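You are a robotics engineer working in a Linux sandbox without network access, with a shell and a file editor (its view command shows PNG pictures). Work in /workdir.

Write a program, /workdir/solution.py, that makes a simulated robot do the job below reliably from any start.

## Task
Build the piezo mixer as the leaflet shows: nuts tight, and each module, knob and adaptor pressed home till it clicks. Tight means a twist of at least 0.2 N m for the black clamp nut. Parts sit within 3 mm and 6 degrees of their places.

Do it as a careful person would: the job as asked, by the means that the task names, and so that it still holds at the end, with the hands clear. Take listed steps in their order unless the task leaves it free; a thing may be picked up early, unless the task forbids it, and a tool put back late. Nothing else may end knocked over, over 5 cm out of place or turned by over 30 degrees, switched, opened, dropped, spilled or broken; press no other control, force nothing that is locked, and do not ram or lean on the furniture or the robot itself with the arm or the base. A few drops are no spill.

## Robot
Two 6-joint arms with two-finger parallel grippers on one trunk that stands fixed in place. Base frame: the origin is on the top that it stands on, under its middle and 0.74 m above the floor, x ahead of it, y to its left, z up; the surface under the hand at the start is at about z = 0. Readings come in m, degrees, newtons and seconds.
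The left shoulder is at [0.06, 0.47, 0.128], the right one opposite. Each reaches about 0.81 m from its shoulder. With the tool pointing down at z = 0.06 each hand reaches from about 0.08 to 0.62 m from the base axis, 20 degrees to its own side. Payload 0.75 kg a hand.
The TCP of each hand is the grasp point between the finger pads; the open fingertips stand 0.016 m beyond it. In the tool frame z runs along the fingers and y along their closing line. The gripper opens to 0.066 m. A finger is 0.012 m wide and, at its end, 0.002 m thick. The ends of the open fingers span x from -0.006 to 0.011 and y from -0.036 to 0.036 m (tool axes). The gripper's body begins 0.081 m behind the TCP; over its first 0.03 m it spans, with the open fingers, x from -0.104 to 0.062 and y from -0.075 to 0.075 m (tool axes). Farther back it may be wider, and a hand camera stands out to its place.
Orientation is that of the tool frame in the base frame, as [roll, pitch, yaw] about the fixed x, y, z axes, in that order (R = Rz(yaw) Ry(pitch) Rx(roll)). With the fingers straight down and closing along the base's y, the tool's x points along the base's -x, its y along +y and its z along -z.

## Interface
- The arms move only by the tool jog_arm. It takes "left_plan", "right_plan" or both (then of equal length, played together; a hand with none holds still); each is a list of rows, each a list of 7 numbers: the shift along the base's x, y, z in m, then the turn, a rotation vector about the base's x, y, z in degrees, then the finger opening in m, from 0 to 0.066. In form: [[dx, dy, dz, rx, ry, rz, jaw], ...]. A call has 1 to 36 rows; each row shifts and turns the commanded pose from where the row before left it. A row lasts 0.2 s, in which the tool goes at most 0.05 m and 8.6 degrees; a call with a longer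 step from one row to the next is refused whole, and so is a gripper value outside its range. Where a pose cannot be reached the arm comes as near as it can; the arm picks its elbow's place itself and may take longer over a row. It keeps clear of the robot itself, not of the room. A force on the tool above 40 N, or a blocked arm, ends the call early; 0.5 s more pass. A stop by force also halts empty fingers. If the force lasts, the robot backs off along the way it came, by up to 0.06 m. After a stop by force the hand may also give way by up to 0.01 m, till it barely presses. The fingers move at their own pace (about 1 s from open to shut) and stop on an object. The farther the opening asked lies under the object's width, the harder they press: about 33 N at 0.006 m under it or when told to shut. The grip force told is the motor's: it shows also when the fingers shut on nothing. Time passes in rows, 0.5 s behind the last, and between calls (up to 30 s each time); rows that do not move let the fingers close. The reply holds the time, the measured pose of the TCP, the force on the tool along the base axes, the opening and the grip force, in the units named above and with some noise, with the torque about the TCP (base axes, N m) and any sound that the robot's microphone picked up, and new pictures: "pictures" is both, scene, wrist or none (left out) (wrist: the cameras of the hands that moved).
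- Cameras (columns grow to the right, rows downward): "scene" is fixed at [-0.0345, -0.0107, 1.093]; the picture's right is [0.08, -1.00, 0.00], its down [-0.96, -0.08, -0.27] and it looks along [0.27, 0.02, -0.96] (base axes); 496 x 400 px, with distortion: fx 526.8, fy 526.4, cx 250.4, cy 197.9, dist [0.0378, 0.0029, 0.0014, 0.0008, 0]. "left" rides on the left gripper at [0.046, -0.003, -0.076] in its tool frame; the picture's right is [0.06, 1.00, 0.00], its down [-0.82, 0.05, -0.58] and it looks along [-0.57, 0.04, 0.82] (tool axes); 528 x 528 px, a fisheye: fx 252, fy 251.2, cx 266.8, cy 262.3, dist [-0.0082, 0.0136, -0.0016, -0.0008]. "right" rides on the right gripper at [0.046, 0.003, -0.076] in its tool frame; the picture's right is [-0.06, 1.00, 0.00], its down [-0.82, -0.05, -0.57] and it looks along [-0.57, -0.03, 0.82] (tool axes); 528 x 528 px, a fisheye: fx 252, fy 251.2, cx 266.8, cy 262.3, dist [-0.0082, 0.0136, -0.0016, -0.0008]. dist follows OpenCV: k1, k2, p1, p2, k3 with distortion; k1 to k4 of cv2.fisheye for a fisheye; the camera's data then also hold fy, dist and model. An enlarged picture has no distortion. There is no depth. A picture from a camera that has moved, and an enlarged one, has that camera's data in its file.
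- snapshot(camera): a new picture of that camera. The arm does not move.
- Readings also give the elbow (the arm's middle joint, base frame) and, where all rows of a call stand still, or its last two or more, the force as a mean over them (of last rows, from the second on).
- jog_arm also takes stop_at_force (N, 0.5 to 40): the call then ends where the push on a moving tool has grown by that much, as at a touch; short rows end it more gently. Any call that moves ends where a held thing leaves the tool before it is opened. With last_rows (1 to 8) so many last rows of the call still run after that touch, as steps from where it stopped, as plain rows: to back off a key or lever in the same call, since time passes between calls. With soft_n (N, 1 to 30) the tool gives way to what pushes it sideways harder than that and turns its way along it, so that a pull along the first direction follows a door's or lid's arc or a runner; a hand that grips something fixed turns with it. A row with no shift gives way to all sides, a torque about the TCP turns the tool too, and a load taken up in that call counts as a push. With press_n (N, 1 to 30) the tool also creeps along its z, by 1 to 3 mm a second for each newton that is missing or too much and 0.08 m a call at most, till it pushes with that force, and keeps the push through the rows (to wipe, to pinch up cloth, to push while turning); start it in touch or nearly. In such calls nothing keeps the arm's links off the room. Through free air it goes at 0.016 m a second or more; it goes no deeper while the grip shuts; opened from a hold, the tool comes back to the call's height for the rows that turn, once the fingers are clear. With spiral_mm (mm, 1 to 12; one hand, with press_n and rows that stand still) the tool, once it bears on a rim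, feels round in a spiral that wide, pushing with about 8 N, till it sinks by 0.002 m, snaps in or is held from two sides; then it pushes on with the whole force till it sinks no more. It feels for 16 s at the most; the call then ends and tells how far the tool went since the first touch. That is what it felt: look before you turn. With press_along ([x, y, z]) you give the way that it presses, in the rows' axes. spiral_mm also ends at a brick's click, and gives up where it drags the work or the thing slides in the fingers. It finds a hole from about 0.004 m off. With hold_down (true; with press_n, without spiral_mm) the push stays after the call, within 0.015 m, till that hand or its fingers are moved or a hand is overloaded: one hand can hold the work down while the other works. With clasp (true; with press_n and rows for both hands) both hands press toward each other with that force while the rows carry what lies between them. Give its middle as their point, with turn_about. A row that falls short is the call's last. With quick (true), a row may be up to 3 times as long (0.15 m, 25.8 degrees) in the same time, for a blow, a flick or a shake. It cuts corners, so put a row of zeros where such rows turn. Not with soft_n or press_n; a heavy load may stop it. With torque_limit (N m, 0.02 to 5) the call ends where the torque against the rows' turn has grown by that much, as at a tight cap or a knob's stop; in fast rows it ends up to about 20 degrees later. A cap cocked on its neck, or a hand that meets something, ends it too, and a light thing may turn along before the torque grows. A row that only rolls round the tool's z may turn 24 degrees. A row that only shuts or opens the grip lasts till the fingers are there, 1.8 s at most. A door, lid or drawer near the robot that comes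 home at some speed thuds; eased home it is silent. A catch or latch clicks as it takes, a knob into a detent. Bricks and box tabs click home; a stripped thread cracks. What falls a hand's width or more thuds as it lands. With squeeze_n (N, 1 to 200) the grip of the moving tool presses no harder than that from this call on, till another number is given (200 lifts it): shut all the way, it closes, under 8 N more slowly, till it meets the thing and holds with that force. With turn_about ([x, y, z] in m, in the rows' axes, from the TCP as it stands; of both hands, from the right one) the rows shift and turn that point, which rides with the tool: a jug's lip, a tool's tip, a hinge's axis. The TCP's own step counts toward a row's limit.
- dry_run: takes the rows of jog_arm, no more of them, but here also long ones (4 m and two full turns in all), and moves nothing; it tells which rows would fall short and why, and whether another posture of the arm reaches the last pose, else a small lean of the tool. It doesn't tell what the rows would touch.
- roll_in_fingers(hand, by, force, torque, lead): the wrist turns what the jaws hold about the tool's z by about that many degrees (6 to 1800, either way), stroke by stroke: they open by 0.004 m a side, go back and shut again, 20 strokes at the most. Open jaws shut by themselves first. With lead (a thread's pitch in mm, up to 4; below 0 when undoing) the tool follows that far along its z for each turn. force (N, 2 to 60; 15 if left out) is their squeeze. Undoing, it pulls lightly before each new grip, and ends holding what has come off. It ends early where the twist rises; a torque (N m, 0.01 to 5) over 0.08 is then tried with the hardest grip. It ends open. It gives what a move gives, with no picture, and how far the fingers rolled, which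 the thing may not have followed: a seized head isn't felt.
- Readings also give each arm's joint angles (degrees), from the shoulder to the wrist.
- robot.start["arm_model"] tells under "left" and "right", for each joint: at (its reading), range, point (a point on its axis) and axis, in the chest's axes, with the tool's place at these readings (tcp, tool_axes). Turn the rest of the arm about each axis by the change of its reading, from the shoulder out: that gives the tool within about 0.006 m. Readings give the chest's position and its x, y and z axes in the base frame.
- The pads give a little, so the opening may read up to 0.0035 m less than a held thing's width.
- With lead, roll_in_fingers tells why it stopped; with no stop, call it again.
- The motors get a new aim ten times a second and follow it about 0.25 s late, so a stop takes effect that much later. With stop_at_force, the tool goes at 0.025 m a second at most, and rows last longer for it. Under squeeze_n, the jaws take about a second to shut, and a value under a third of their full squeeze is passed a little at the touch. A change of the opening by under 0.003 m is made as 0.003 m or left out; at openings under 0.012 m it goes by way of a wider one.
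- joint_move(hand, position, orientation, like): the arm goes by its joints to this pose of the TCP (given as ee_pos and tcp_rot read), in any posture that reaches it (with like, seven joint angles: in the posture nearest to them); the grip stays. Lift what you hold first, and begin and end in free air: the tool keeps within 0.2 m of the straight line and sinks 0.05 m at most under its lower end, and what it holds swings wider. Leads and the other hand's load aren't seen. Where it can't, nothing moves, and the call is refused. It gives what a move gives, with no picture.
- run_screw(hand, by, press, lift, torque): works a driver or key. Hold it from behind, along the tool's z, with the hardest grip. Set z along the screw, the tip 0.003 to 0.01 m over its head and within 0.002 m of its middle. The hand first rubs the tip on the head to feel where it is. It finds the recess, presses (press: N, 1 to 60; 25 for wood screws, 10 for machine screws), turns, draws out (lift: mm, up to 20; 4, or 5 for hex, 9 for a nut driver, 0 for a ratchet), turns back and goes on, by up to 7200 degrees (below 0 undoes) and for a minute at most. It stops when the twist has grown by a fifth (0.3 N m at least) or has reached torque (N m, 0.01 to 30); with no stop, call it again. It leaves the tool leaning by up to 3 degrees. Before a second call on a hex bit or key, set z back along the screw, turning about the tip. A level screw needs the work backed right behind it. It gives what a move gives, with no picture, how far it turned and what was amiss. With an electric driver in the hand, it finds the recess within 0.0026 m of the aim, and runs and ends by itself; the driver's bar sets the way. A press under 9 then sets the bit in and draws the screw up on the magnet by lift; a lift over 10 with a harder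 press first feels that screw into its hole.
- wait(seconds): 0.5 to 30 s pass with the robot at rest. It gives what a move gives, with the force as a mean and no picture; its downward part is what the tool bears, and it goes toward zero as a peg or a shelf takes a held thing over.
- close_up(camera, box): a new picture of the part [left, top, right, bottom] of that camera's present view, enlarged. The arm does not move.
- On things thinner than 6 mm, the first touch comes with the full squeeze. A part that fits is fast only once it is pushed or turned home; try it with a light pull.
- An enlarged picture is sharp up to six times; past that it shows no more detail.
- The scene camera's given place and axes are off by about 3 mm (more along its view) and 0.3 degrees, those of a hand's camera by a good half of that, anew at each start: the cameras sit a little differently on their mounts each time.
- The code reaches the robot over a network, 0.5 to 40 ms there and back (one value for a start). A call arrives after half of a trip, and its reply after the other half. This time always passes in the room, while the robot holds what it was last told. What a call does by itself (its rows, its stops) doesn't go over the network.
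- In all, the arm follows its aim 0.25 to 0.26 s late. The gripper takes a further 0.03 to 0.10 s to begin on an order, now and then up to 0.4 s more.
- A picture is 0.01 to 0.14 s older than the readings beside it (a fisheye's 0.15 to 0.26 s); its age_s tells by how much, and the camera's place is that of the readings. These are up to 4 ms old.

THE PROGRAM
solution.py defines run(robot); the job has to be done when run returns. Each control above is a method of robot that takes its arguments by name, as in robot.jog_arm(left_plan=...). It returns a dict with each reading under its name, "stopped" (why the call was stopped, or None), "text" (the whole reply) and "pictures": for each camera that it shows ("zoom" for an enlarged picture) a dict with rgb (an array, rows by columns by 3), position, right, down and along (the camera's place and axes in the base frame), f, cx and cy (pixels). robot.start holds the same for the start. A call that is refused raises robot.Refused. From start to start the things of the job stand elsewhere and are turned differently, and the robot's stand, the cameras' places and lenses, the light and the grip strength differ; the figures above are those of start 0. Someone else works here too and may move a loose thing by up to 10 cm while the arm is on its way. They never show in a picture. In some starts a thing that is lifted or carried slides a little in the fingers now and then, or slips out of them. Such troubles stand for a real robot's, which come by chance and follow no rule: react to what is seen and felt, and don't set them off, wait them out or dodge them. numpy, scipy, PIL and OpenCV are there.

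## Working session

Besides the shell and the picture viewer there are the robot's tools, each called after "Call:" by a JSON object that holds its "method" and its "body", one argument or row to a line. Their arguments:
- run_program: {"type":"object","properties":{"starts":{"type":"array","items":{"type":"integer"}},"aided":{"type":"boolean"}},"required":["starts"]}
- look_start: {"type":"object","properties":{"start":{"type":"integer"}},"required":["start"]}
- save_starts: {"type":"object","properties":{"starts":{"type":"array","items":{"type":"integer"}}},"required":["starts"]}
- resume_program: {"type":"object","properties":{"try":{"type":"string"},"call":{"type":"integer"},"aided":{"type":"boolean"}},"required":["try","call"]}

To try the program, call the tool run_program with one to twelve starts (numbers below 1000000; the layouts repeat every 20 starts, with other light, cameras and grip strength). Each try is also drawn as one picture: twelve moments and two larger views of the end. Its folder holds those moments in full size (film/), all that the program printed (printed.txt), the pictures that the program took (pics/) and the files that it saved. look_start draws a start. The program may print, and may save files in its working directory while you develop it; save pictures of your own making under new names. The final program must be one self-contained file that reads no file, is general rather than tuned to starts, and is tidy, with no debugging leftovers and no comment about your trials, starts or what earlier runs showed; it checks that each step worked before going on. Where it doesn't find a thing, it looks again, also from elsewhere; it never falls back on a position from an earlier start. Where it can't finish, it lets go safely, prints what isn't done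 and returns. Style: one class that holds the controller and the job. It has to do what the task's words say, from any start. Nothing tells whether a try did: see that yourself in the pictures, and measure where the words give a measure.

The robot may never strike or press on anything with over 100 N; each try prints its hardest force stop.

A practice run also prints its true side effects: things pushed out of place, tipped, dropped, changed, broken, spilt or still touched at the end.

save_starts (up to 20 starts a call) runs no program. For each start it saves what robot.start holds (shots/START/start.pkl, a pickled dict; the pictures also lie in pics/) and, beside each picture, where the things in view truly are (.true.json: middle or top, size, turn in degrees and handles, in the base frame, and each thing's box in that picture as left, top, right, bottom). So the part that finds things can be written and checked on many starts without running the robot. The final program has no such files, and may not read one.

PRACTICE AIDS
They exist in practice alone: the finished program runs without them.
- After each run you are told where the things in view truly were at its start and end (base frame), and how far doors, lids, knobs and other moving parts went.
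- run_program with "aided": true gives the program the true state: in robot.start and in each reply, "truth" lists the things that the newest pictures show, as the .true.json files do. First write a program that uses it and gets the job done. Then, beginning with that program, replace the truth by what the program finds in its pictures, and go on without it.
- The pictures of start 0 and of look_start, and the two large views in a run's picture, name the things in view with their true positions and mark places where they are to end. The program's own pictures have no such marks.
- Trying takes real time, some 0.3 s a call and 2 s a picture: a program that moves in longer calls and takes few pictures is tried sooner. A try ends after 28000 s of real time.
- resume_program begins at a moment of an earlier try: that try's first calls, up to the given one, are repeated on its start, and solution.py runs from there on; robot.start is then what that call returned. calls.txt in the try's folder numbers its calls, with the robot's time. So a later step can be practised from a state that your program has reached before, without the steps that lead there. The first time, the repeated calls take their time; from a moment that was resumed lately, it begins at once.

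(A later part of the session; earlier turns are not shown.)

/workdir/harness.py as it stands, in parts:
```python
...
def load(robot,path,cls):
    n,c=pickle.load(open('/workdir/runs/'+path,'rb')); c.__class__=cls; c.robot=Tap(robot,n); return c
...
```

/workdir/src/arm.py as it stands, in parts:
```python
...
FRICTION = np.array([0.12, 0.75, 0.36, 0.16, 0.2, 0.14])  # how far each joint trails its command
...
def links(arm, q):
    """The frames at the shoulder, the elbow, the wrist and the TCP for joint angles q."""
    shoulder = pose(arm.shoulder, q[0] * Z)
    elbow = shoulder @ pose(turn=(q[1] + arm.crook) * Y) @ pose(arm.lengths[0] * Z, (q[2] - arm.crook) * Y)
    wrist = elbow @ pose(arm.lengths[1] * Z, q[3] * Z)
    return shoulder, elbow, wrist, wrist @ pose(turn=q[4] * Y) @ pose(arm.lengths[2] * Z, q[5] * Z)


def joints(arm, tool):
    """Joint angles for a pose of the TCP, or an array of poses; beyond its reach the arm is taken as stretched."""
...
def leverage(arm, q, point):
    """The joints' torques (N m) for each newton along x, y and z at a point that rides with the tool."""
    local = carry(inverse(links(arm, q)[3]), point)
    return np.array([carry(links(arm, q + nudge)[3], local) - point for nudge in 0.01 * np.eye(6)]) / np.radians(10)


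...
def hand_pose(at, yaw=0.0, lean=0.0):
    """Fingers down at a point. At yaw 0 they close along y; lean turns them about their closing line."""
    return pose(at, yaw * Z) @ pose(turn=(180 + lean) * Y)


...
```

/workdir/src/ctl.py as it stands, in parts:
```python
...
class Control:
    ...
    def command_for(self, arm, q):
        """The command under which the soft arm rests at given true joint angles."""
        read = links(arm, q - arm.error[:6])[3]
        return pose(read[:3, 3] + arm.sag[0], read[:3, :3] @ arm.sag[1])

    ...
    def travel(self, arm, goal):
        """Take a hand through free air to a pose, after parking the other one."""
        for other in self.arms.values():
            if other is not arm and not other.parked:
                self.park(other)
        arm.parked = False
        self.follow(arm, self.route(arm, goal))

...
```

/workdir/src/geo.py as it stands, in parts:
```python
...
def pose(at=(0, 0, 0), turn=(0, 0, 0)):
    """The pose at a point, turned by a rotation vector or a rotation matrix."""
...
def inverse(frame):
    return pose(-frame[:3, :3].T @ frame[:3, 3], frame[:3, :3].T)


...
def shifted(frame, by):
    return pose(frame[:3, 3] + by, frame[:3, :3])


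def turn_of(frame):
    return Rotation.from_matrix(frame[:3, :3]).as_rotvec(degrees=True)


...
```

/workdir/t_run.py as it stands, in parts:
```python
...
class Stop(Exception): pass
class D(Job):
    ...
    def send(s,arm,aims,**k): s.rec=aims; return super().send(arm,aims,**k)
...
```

```bash
cd /workdir; cut -c1-330 runs/027_start4/log.txt
```

```text
[334] move green module left w23.6 tilt 15->15 cost 16 green
[337] held green module 0.79/187 [347.5 -42.1  84.7] tilt 1 yaw 0 d [-0.17 -0.27  0.42  0.06  0.02  0.04] 0.79/187 0.79/186
[338] console 0.78 [ 2.27  0.83 -0.12  0.08 -0.04 -0.02]
[341] held green module 0.73/149 [348.2 -41.4  76.9] tilt 0 yaw 0 d [-0.32  0.33 -0.17 -0.01 -0.02 -0.01] 0.73/149 0.73/148
[342] console 0.80 [-0.33  0.3  -0.31  0.02 -0.04  0.02]
[342] over [-0.13  0.18 -0.52  0.06 -0.11 -0.06] F [-1.   1.4 -2.4] gap 23.2
[343] in [-1.51  0.62 -4.8  -0.11 -0.32  0.14] F [-1.1  2.3 -1.7] gap 23.2
[344] jog_arm {'press_n': 9, 'press_along': [0, 0, -1], 'spiral_mm': 3} the left tool went since the first touch: [-0.0022, 0.0037, -0.0153] | stopped in row 8 (left hand): it sank and bears again, or is held from two sides; the commanded pose is now the measured one
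[344] press 9 F [-1.8  2.9 -4.4] in console [20.2  1.3 10.1] the left tool went since the first touch: [-0.0022, 0.0037, -0.0153] | stopped in row 8 (left hand): it sank and bears again, or is held from two sides; the commanded pose is now the measured one
start F [-1.8  1.7 -3.2] off [ 0.18  1.3  10.22 -2.23 -1.4   0.5 ] 
    dq [-0.17 -1.51 -0.22  1.01 -0.54 -0.64] tau [-0.38  1.88  1.55 -0.11  0.49 -0.04] 
5 F [ 1.9 -3.9  8.1] off [ 0.1   1.34  9.53 -2.   -1.78  0.5 ] 
    dq [ 0.02 -0.96  0.22  1.44 -0.05 -0.24] tau [-0.18 -4.86 -3.71 -0.41 -1.1  -0.07] 
10 F [  4.5 -12.   11.9] off [ 0.01  1.64  9.3  -1.59 -2.44  0.17] 
    dq [ 0.13 -0.37  0.85  1.98  0.15 -0.29] tau [-1.15 -7.65 -7.15 -0.87 -2.99 -0.16] 
15 F [  5.5 -15.7  14.3] off [ 0.02  2.17  8.67 -1.08 -3.6  -0.33] 
    dq [ 0.29  0.35  1.04  2.15  0.86 -0.11] tau [-1.64 -9.48 -9.14 -1.06 -4.06 -0.25] 
20 F [  7.5 -18.7  17. ] off [-0.08  4.5   6.38 -0.27 -4.76 -0.64] 
    dq [0.3  1.02 1.11 2.22 1.35 0.25] tau [ -1.43 -11.27 -11.01  -0.95  -4.9   -0.33] 
25 F [ 12.2 -28.1  21.1] off [-0.26  4.92  6.14 -0.05 -5.53 -0.73] 
    dq [0.18 1.53 1.99 2.83 1.69 0.3 ] tau [ -1.7  -14.09 -14.9   -1.07  -6.98  -0.44] 
30 F [  8.3 -15.6  31.9] off [ 0.44 13.7   5.2   1.94 -6.57 -1.88] 
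    dq [ 0.03  2.38  2.15  1.93  0.71 -0.55] tau [ -0.52 -19.07 -14.96  -0.32  -4.57  -0.02] 
15 F [ 10.2 -18.4  15.8] off [ 0.38 14.06  5.09  1.93 -6.87 -1.99] 
    dq [-0.03  0.3   1.04  1.53  0.79 -0.2 ] tau [ -0.21  -9.93 -10.31  -0.32  -4.43  -0.16] 
0 F [0.  0.4 0.2] off [ 0.29 13.87  5.2   1.92 -6.87 -2.09] 
    dq [-0.11 -1.58 -0.08  0.95 -0.57 -0.49] tau [-0.03  0.24  0.35 -0.21  0.38  0.09] 
[1. 0. 0.] F [-17.4 -10.4  12. ] off [ 1.26 15.3   5.61  2.52 -8.1  -2.87] 
    dq [ 3.55 -0.22  0.4   4.83 -0.65 -0.11] tau [-11.74  -6.53  -3.85  -4.12  -0.43  -0.14] 
[-1. -0. -0.] F [27.4 -8.9 12.5] off [ 0.31 15.01  5.11  1.84 -7.51 -2.69] 
    dq [-3.66 -0.2   0.48 -2.64  1.65 -0.87] tau [10.93 -8.38 -9.62  3.99 -4.56  0.24] 
[0. 1. 0.] F [  1.7 -27.4  11.2] off [ 0.37 16.25  5.34  2.49 -8.32 -3.09] 
    dq [ 2.15 -0.31  1.15  3.1   1.39  0.35] tau [ -7.03  -7.96 -10.25  -2.19  -5.53  -0.21] 
[-0. -1. -0.] F [10.8  2.9 13.2] off [ 0.72 16.06  4.98  1.98 -8.42 -3.06] 
    dq [-2.13 -0.21 -0.1  -1.47 -0.45 -0.8 ] tau [ 6.05 -7.4  -4.86  2.36 -0.75  0.27] 
```

```bash
cd /workdir; sed -i 's/^STIFFNESS = .*/STIFFNESS = np.array([3.15, 4.9, 6.9, 1.09, 3.4, 0.6])    # N m for each degree that a joint trails/' src/arm.py; cat > t_push.py <<'E'
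from t_run import *
def tau_of(arm,r):
    q=joints(arm,arm.read); T=np.array(r[arm.side+'_torque'])
    Jw=np.array([np.radians(turn_of(links(arm,q+n)[3]@inverse(links(arm,q)[3])))/np.radians(.01) for n in .01*np.eye(6)])
    return leverage(arm,q,arm.read[:3,3])@arm.force+Jw@T
class P(D):
    def deliver(s,arm):
        rng=np.random.default_rng(1); rec=[]
        for centre,yaw in (((340,0,130),-50),((200,250,110),30),((450,330,110),-20)):
            base=hand_pose(centre,yaw); s.travel(arm,base)
            for i in range(24):
                goal=shifted(base,rng.normal(size=3)*((1,1,1) if i%4 else (3,3,15))*(1 if i%4!=1 else 3))
                if i%4 in(2,3): goal=shifted(arm.pose,rng.normal(size=3)*1.2)
                q0=joints(arm,arm.pose); r0=joints(arm,arm.read); q=joints(arm,goal); n=1+int(np.linalg.norm(goal[:3,3]-arm.pose[:3,3])/4)
                lead=FRICTION*np.sign(q-q0); path=np.linspace(q0,q,n+1)+lead
                r=s.send(arm,[s.command_for(arm,p) for p in [*path,*[path[-1]]*3]]); a=dict(r0=r0,want=q-arm.error[:6],lead=lead,cmd=joints(arm,arm.aim),r1=joints(arm,arm.read),tau1=tau_of(arm,r),F1=arm.force,real1=r[arm.side+'_joint angles'])
                r=s.send(arm,[s.command_for(arm,q)]*4); a.update(cmd2=joints(arm,arm.aim),r2=joints(arm,arm.read),tau2=tau_of(arm,r),F2=arm.force); rec.append(a)
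                arm.sag = arm.aim[:3, 3] - arm.read[:3, 3], arm.read[:3, :3].T @ arm.aim[:3, :3]
        pickle.dump(rec,open('rec.pkl','wb')); print(r['text'])
        raise Stop()
E
python -c "import solution"
```

```text
(no output)
```

Call:
{"method": "resume_program", "body": {
  "try": "024_start4",
  "call": 334,
  "aided": true
}}

```text
start 4: the program ran to its end; ended at 1135 s after 150 calls; force stops 0; side effects: mx green is still touched; picture: runs/028_start4/film.png
truly, at the start (base frame, m): locking bar middle [0.448, -0.04, 0.021], turned -90.0 degrees; red module middle [0.427, 0.324, 0.016], turned 80.0 degrees; yellow module middle [0.37, -0.205, 0.032], turned -94.0 degrees; green module middle [0.37, 0.195, 0.032], turned -88.0 degrees; blue module middle [0.371, -0.27, 0.032], turned -90.0 degrees; white module middle [0.37, 0.13, 0.032], turned -86.0 degrees; red gain knob middle [0.255, 0.356, 0.009], turned 178.0 degrees; yellow gain knob middle [0.31, 0.324, 0.009], turned -54.0 degrees; green gain knob middle [0.192, -0.232, 0.018], turned -42.0 degrees; blue gain knob middle [0.221, 0.262, 0.018], turned 10.0 degrees; white master knob middle [0.335, -0.313, 0.018], turned 120.0 degrees; gold jack adaptor middle [0.199, 0.026, 0.041], turned -88.0 degrees; gold jack adaptor middle [0.199, -0.018, 0.041], turned -89.0 degrees; gold jack adaptor middle [0.199, -0.062, 0.041], turned -91.0 degrees; gold jack adaptor middle [0.199, -0.106, 0.041], turned -91.0 degrees; black clamp nut middle [0.427, -0.344, 0.016], turned 58.0 degrees
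truly, at the end (base frame, m): locking bar middle [0.448, -0.04, 0.021], turned -90.0 degrees; red module middle [0.427, 0.324, 0.016], turned 80.0 degrees; yellow module middle [0.346, -0.004, 0.042], turned -90.0 degrees; green module middle [0.441, 0.321, 0.088], turned -22.0 degrees; blue module middle [0.345, -0.076, 0.042], turned -90.0 degrees; white module middle [0.371, 0.13, 0.032], turned -86.0 degrees; red gain knob middle [0.255, 0.356, 0.009], turned 178.0 degrees; yellow gain knob middle [0.31, 0.324, 0.009], turned -54.0 degrees; green gain knob middle [0.192, -0.232, 0.018], turned -42.0 degrees; blue gain knob middle [0.221, 0.262, 0.018], turned 10.0 degrees; white master knob middle [0.335, -0.313, 0.018], turned 120.0 degrees; gold jack adaptor middle [0.199, 0.026, 0.041], turned -88.0 degrees; gold jack adaptor middle [0.199, -0.018, 0.041], turned -89.0 degrees; gold jack adaptor middle [0.199, -0.062, 0.041], turned -91.0 degrees; gold jack adaptor middle [0.199, -0.106, 0.041], turned -91.0 degrees; black clamp nut middle [0.427, -0.344, 0.016], turned 59.0 degrees
867.0
loaded /workdir/runs/024_start4/ck_334_866.9.pkl

end calls 484 cpu 1 left {'module': ['red', 'green', 'white'], 'locking bar': ['only'], 'clamp nut': ['left', 'right'], 'knob': ['red', 'yellow', 'green', 'blue', 'white'], 'adaptor': ['IN 1', 'IN 2', 'IN 3', 'IN 4']}
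```

```bash
cd /workdir; cut -c1-200 runs/028_start4/log.txt | head -12; cat > tmp/tr2.py <<'E'
import pickle,numpy as np
np.set_printoptions(precision=2,suppress=True,linewidth=200)
R=pickle.load(open('/workdir/runs/028_start4/rec.pkl','rb')); G={k:np.array([r[k] for r in R]) for k in R[0]}
for j in range(6):
    print('J',j+1)
    for p in range(3):
        s=slice(24*p,24*p+24); d1=(G['cmd']-G['r1'])[s,j]; d2=(G['cmd2']-G['r2'])[s,j]; t1=G['tau1'][s,j]; t2=G['tau2'][s,j]; mv=(G['r1']-G['r0'])[s,j]; sg=np.sign(G['lead'][s,j])
        A=np.polyfit(np.r_[d1,d2],np.r_[t1,t2],1); res=np.r_[t1,t2]-np.polyval(A,np.r_[d1,d2])
        m=np.abs(mv)>0.02
        print(f' k {-A[0]:.2f} bias {-A[1]/A[0]:.2f} res(deg) {res.std()/abs(A[0]):.3f} | up {d1[m&(sg>0)].mean():.2f}+-{d1[m&(sg>0)].std():.2f} down {d1[m&(sg<0)].mean():.2f}+-{d1[m&(sg<0)].std():.2f} moved {m.mean():.2f} | tau up {t1[m&(sg>0)].mean():.2f}+-{t1[m&(sg>0)].std():.2f} dn {t1[m&(sg<0)].mean():.2f}+-{t1[m&(sg<0)].std():.2f} | drift on centring {(G["r2"]-G["r1"])[s,j].std():.3f}')
for j in (1,2):
  for i in range(24): print(f"want {G['want'][i,j]-G['r0'][i,j]:6.2f} moved {G['r1'][i,j]-G['r0'][i,j]:6.2f} d1 {G['cmd'][i,j]-G['r1'][i,j]:6.2f} tau {G['tau1'][i,j]:6.2f} then {G['r2'][i,j]-G['r1'][i,j]:6.2f} d2 {G['cmd2'][i,j]-G['r2'][i,j]:6.2f} tau {G['tau2'][i,j]:6.2f}")
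E
python tmp/tr2.py
```

```text
t: 1134.8
left_ee_pos: [0.4542, 0.3275, 0.1123]
left_tcp_rot: [175.7, 0.2, 159.4]
left_force: [0.2, -0.5, -1.6]
left_mean force: [0.96, -0.49, -0.79]
left_torque: [0.04, -0.06, -0.02]
left_finger_gap: 0.0232
left_grip_force: 27.6
left_joint angles: [21.9, 14.6, 0.0, 93.3, -4.6, 72.1, 2.7]
left_elbow: [0.1829, 0.4202, 0.4029]
right_ee_pos: [0.2777, -0.4013, 0.2559]
right_tcp_rot: [178.7, 0.7, -167.4]
J 1
 k 0.92 bias -0.06 res(deg) 0.295 | up 0.19+-0.08 down -0.07+-0.07 moved 0.92 | tau up -0.27+-0.29 dn -0.01+-0.36 | drift on centring 0.034
 k 0.11 bias 0.67 res(deg) 1.361 | up 1.15+-0.18 down 1.02+-0.12 moved 1.00 | tau up -0.06+-0.13 dn 0.01+-0.18 | drift on centring 0.124
 k 0.32 bias -0.23 res(deg) 0.551 | up -0.03+-0.09 down -0.26+-0.06 moved 0.83 | tau up -0.07+-0.10 dn -0.01+-0.18 | drift on centring 0.037
J 2
 k -0.47 bias -1.29 res(deg) 1.468 | up 0.62+-0.36 down -1.36+-0.45 moved 0.88 | tau up 0.78+-0.88 dn -0.15+-0.66 | drift on centring 0.051
 k 0.38 bias 1.11 res(deg) 0.806 | up 1.25+-0.18 down -0.31+-0.19 moved 0.92 | tau up -0.02+-0.37 dn 0.70+-0.35 | drift on centring 0.044
 k 1.00 bias 0.37 res(deg) 1.198 | up 1.19+-0.40 down -0.86+-0.15 moved 0.75 | tau up -0.57+-2.53 dn 0.84+-0.57 | drift on centring 0.040
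J 3
 k 0.54 bias -1.20 res(deg) 2.840 | up -1.00+-0.32 down -1.35+-0.58 moved 1.00 | tau up -1.46+-1.22 dn 1.69+-0.94 | drift on centring 0.299
 k 1.82 bias 0.24 res(deg) 0.294 | up 0.55+-0.14 down -0.09+-0.22 moved 0.92 | tau up -0.47+-0.46 dn 1.00+-0.46 | drift on centring 0.041
 k 3.02 bias -0.73 res(deg) 0.320 | up -0.37+-0.27 down -1.05+-0.25 moved 0.96 | tau up -1.44+-1.31 dn 1.26+-0.69 | drift on centring 0.106
J 4
 k 0.33 bias 0.18 res(deg) 0.335 | up 0.40+-0.09 down 0.13+-0.11 moved 0.79 | tau up -0.13+-0.11 dn 0.01+-0.10 | drift on centring 0.075
 k 0.09 bias -1.28 res(deg) 1.244 | up -1.04+-0.14 down -1.14+-0.04 moved 0.75 | tau up -0.04+-0.07 dn 0.01+-0.13 | drift on centring 0.153
 k 0.09 bias 0.57 res(deg) 0.764 | up 0.69+-0.08 down 0.56+-0.10 moved 0.67 | tau up -0.04+-0.05 dn 0.00+-0.08 | drift on centring 0.089
J 5
 k 0.50 bias -0.01 res(deg) 2.571 | up 0.60+-0.42 down 0.45+-0.23 moved 0.96 | tau up 0.89+-1.39 dn -1.22+-1.17 | drift on centring 0.308
 k 0.25 bias -1.80 res(deg) 1.519 | up -1.04+-0.18 down -1.44+-0.13 moved 0.92 | tau up -0.32+-0.40 dn 0.01+-0.41 | drift on centring 0.121
 k -1.23 bias 0.17 res(deg) 0.436 | up 0.21+-0.29 down -0.07+-0.21 moved 1.00 | tau up 0.24+-0.60 dn -0.31+-0.78 | drift on centring 0.199
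J 6
 k 0.02 bias -0.13 res(deg) 1.151 | up 0.10+-0.12 down -0.16+-0.22 moved 0.96 | tau up -0.01+-0.02 dn 0.01+-0.02 | drift on centring 0.123
 k 0.03 bias 1.42 res(deg) 0.673 | up 1.31+-0.23 down 1.16+-0.23 moved 1.00 | tau up -0.00+-0.01 dn 0.01+-0.03 | drift on centring 0.174
 k 0.04 bias -0.75 res(deg) 0.630 | up -0.62+-0.15 down -0.82+-0.11 moved 0.88 | tau up -0.01+-0.02 dn 0.00+-0.02 | drift on centring 0.089
want  -2.57 moved  -2.50 d1  -1.66 tau  -0.48 then  -0.10 d2  -0.86 tau   1.54
want  -1.02 moved  -1.16 d1  -1.49 tau  -0.35 then  -0.10 d2  -0.69 tau   0.02
want   0.06 moved   0.01 d1   0.09 tau   1.60 then   0.01 d2  -0.63 tau  -0.11
want   0.10 moved  -0.03 d1   0.22 tau   0.07 then   0.03 d2  -0.53 tau   0.73
want   1.50 moved   1.13 d1   0.52 tau   1.00 then  -0.03 d2  -0.16 tau   0.36
want  -0.65 moved  -0.18 d1  -1.39 tau  -0.52 then   0.02 d2  -0.68 tau   0.33
want  -0.16 moved  -0.15 d1  -1.39 tau  -0.28 then   0.02 d2  -0.70 tau   0.38
want   0.21 moved  -0.00 d1   0.24 tau   0.58 then  -0.02 d2  -0.45 tau  -0.25
want   2.28 moved   1.71 d1   1.04 tau   1.27 then   0.05 d2   0.27 tau   0.79
want   0.29 moved   0.15 d1   1.05 tau  -0.75 then   0.00 d2   0.33 tau   0.15
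want  -0.01 moved  -0.05 d1  -0.37 tau   1.73 then   0.02 d2   0.35 tau   0.59
want  -0.48 moved  -0.11 d1  -0.79 tau  -0.46 then   0.03 d2  -0.07 tau   2.11
want   1.35 moved   2.11 d1   0.16 tau   1.73 then   0.05 d2  -0.63 tau  -0.57
want  -1.92 moved  -1.98 d1  -1.39 tau  -0.45 then   0.06 d2  -0.73 tau   0.48
want  -0.33 moved  -0.17 d1  -1.61 tau  -0.31 then  -0.05 d2  -0.85 tau   1.16
want  -0.40 moved  -0.08 d1  -1.90 tau  -0.11 then  -0.05 d2  -1.14 tau  -0.20
want  -1.82 moved  -1.57 d1  -1.91 tau  -0.66 then  -0.12 d2  -1.09 tau  -0.26
want   1.59 moved   0.21 d1   0.90 tau   0.84 then  -0.02 d2   0.23 tau   0.76
want   0.61 moved   0.64 d1   0.95 tau   1.66 then   0.05 d2   0.16 tau   0.27
want  -0.15 moved   0.04 d1  -0.77 tau   0.71 then  -0.06 d2   0.03 tau   0.41
want   0.24 moved   0.34 d1   0.61 tau  -0.43 then   0.04 d2  -0.15 tau  -0.03
want  -1.54 moved  -0.87 d1  -1.62 tau  -0.64 then  -0.03 d2  -0.86 tau   1.34
want   0.30 moved   0.03 d1   0.14 tau   1.63 then   0.05 d2  -0.61 tau   0.04
want   0.36 moved  -0.01 d1   0.47 tau   0.93 then  -0.01 d2  -0.24 tau   1.43
want   1.98 moved   2.16 d1  -0.98 tau  -2.24 then   0.12 d2  -1.38 tau   1.34
want   2.30 moved   2.36 d1  -1.04 tau  -2.11 then   0.12 d2  -1.45 tau  -0.80
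want  -0.24 moved  -0.33 d1  -1.68 tau   2.00 then  -0.54 d2  -0.85 tau  -0.90
want  -0.12 moved   0.07 d1  -1.34 tau  -0.31 then  -0.08 d2  -0.95 tau   0.49
want  -1.41 moved  -1.64 d1  -0.98 tau   2.35 then  -0.03 d2  -0.64 tau   0.30
want   1.62 moved   2.59 d1  -1.25 tau  -2.11 then  -0.12 d2  -1.46 tau  -0.28
want   0.23 moved   0.30 d1  -1.23 tau  -1.92 then  -0.10 d2  -1.43 tau  -0.75
want  -0.54 moved  -0.03 d1  -2.26 tau   0.50 then  -0.33 d2  -1.64 tau  -1.42
want  -5.40 moved  -5.81 d1  -1.88 tau   2.47 then  -0.27 d2  -1.32 tau   1.12
want   1.97 moved   2.51 d1  -1.29 tau  -0.54 then   0.32 d2  -2.02 tau  -0.27
want   0.13 moved  -0.27 d1  -1.27 tau   1.94 then  -0.05 d2  -1.56 tau   0.44
want   0.99 moved   1.20 d1  -1.36 tau  -1.73 then  -0.56 d2  -1.15 tau   2.38
want  -6.24 moved  -8.06 d1  -0.14 tau   2.54 then   0.44 d2  -0.25 tau  -1.22
want   6.27 moved   7.90 d1  -1.39 tau  -2.41 then  -0.36 d2  -1.34 tau   0.14
want   0.72 moved   0.67 d1  -0.97 tau  -2.23 then   0.31 d2  -1.56 tau   1.17
want   0.80 moved   0.04 d1  -0.49 tau  -1.91 then   0.49 d2  -1.26 tau  -1.27
want   0.29 moved  -0.58 d1  -0.46 tau  -2.48 then   0.56 d2  -1.27 tau  -1.96
want  -1.25 moved  -1.37 d1  -1.24 tau   1.20 then  -0.03 d2  -0.97 tau   1.06
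want  -0.84 moved  -0.29 d1  -1.89 tau   2.50 then  -0.43 d2  -1.10 tau   0.54
want   0.17 moved  -0.17 d1  -0.41 tau  -0.02 then   0.11 d2  -0.87 tau   0.67
want   1.25 moved   1.83 d1  -0.95 tau  -0.43 then  -0.13 d2  -1.24 tau  -0.44
want   3.14 moved   3.21 d1  -0.86 tau  -2.31 then   0.05 d2  -1.25 tau   0.73
want  -0.74 moved  -1.41 d1  -0.90 tau   2.34 then  -0.08 d2  -0.53 tau  -0.17
want  -0.30 moved   0.09 d1  -1.22 tau   1.28 then  -0.15 d2  -0.76 tau   1.82
```

```bash
cd /workdir; ls; wc -l src/*.py t_run.py; cat solution.py
```

```text
__pycache__
data.py
dbg.py
dev.py
harness.py
kin.py
m.py
old
pics
runs
shots
solution.py
src
start0
t_data.py
t_mod.py
t_phys.py
t_push.py
t_run.py
tmp
  106 src/arm.py
  240 src/ctl.py
  416 src/geo.py
  246 src/job.py
  171 src/parts.py
  206 src/see.py
   79 t_run.py
 1464 total
import sys; sys.path.insert(0,'/workdir')
import t_run,t_push
def run(robot): t_run.run(robot,t_push.P)
```

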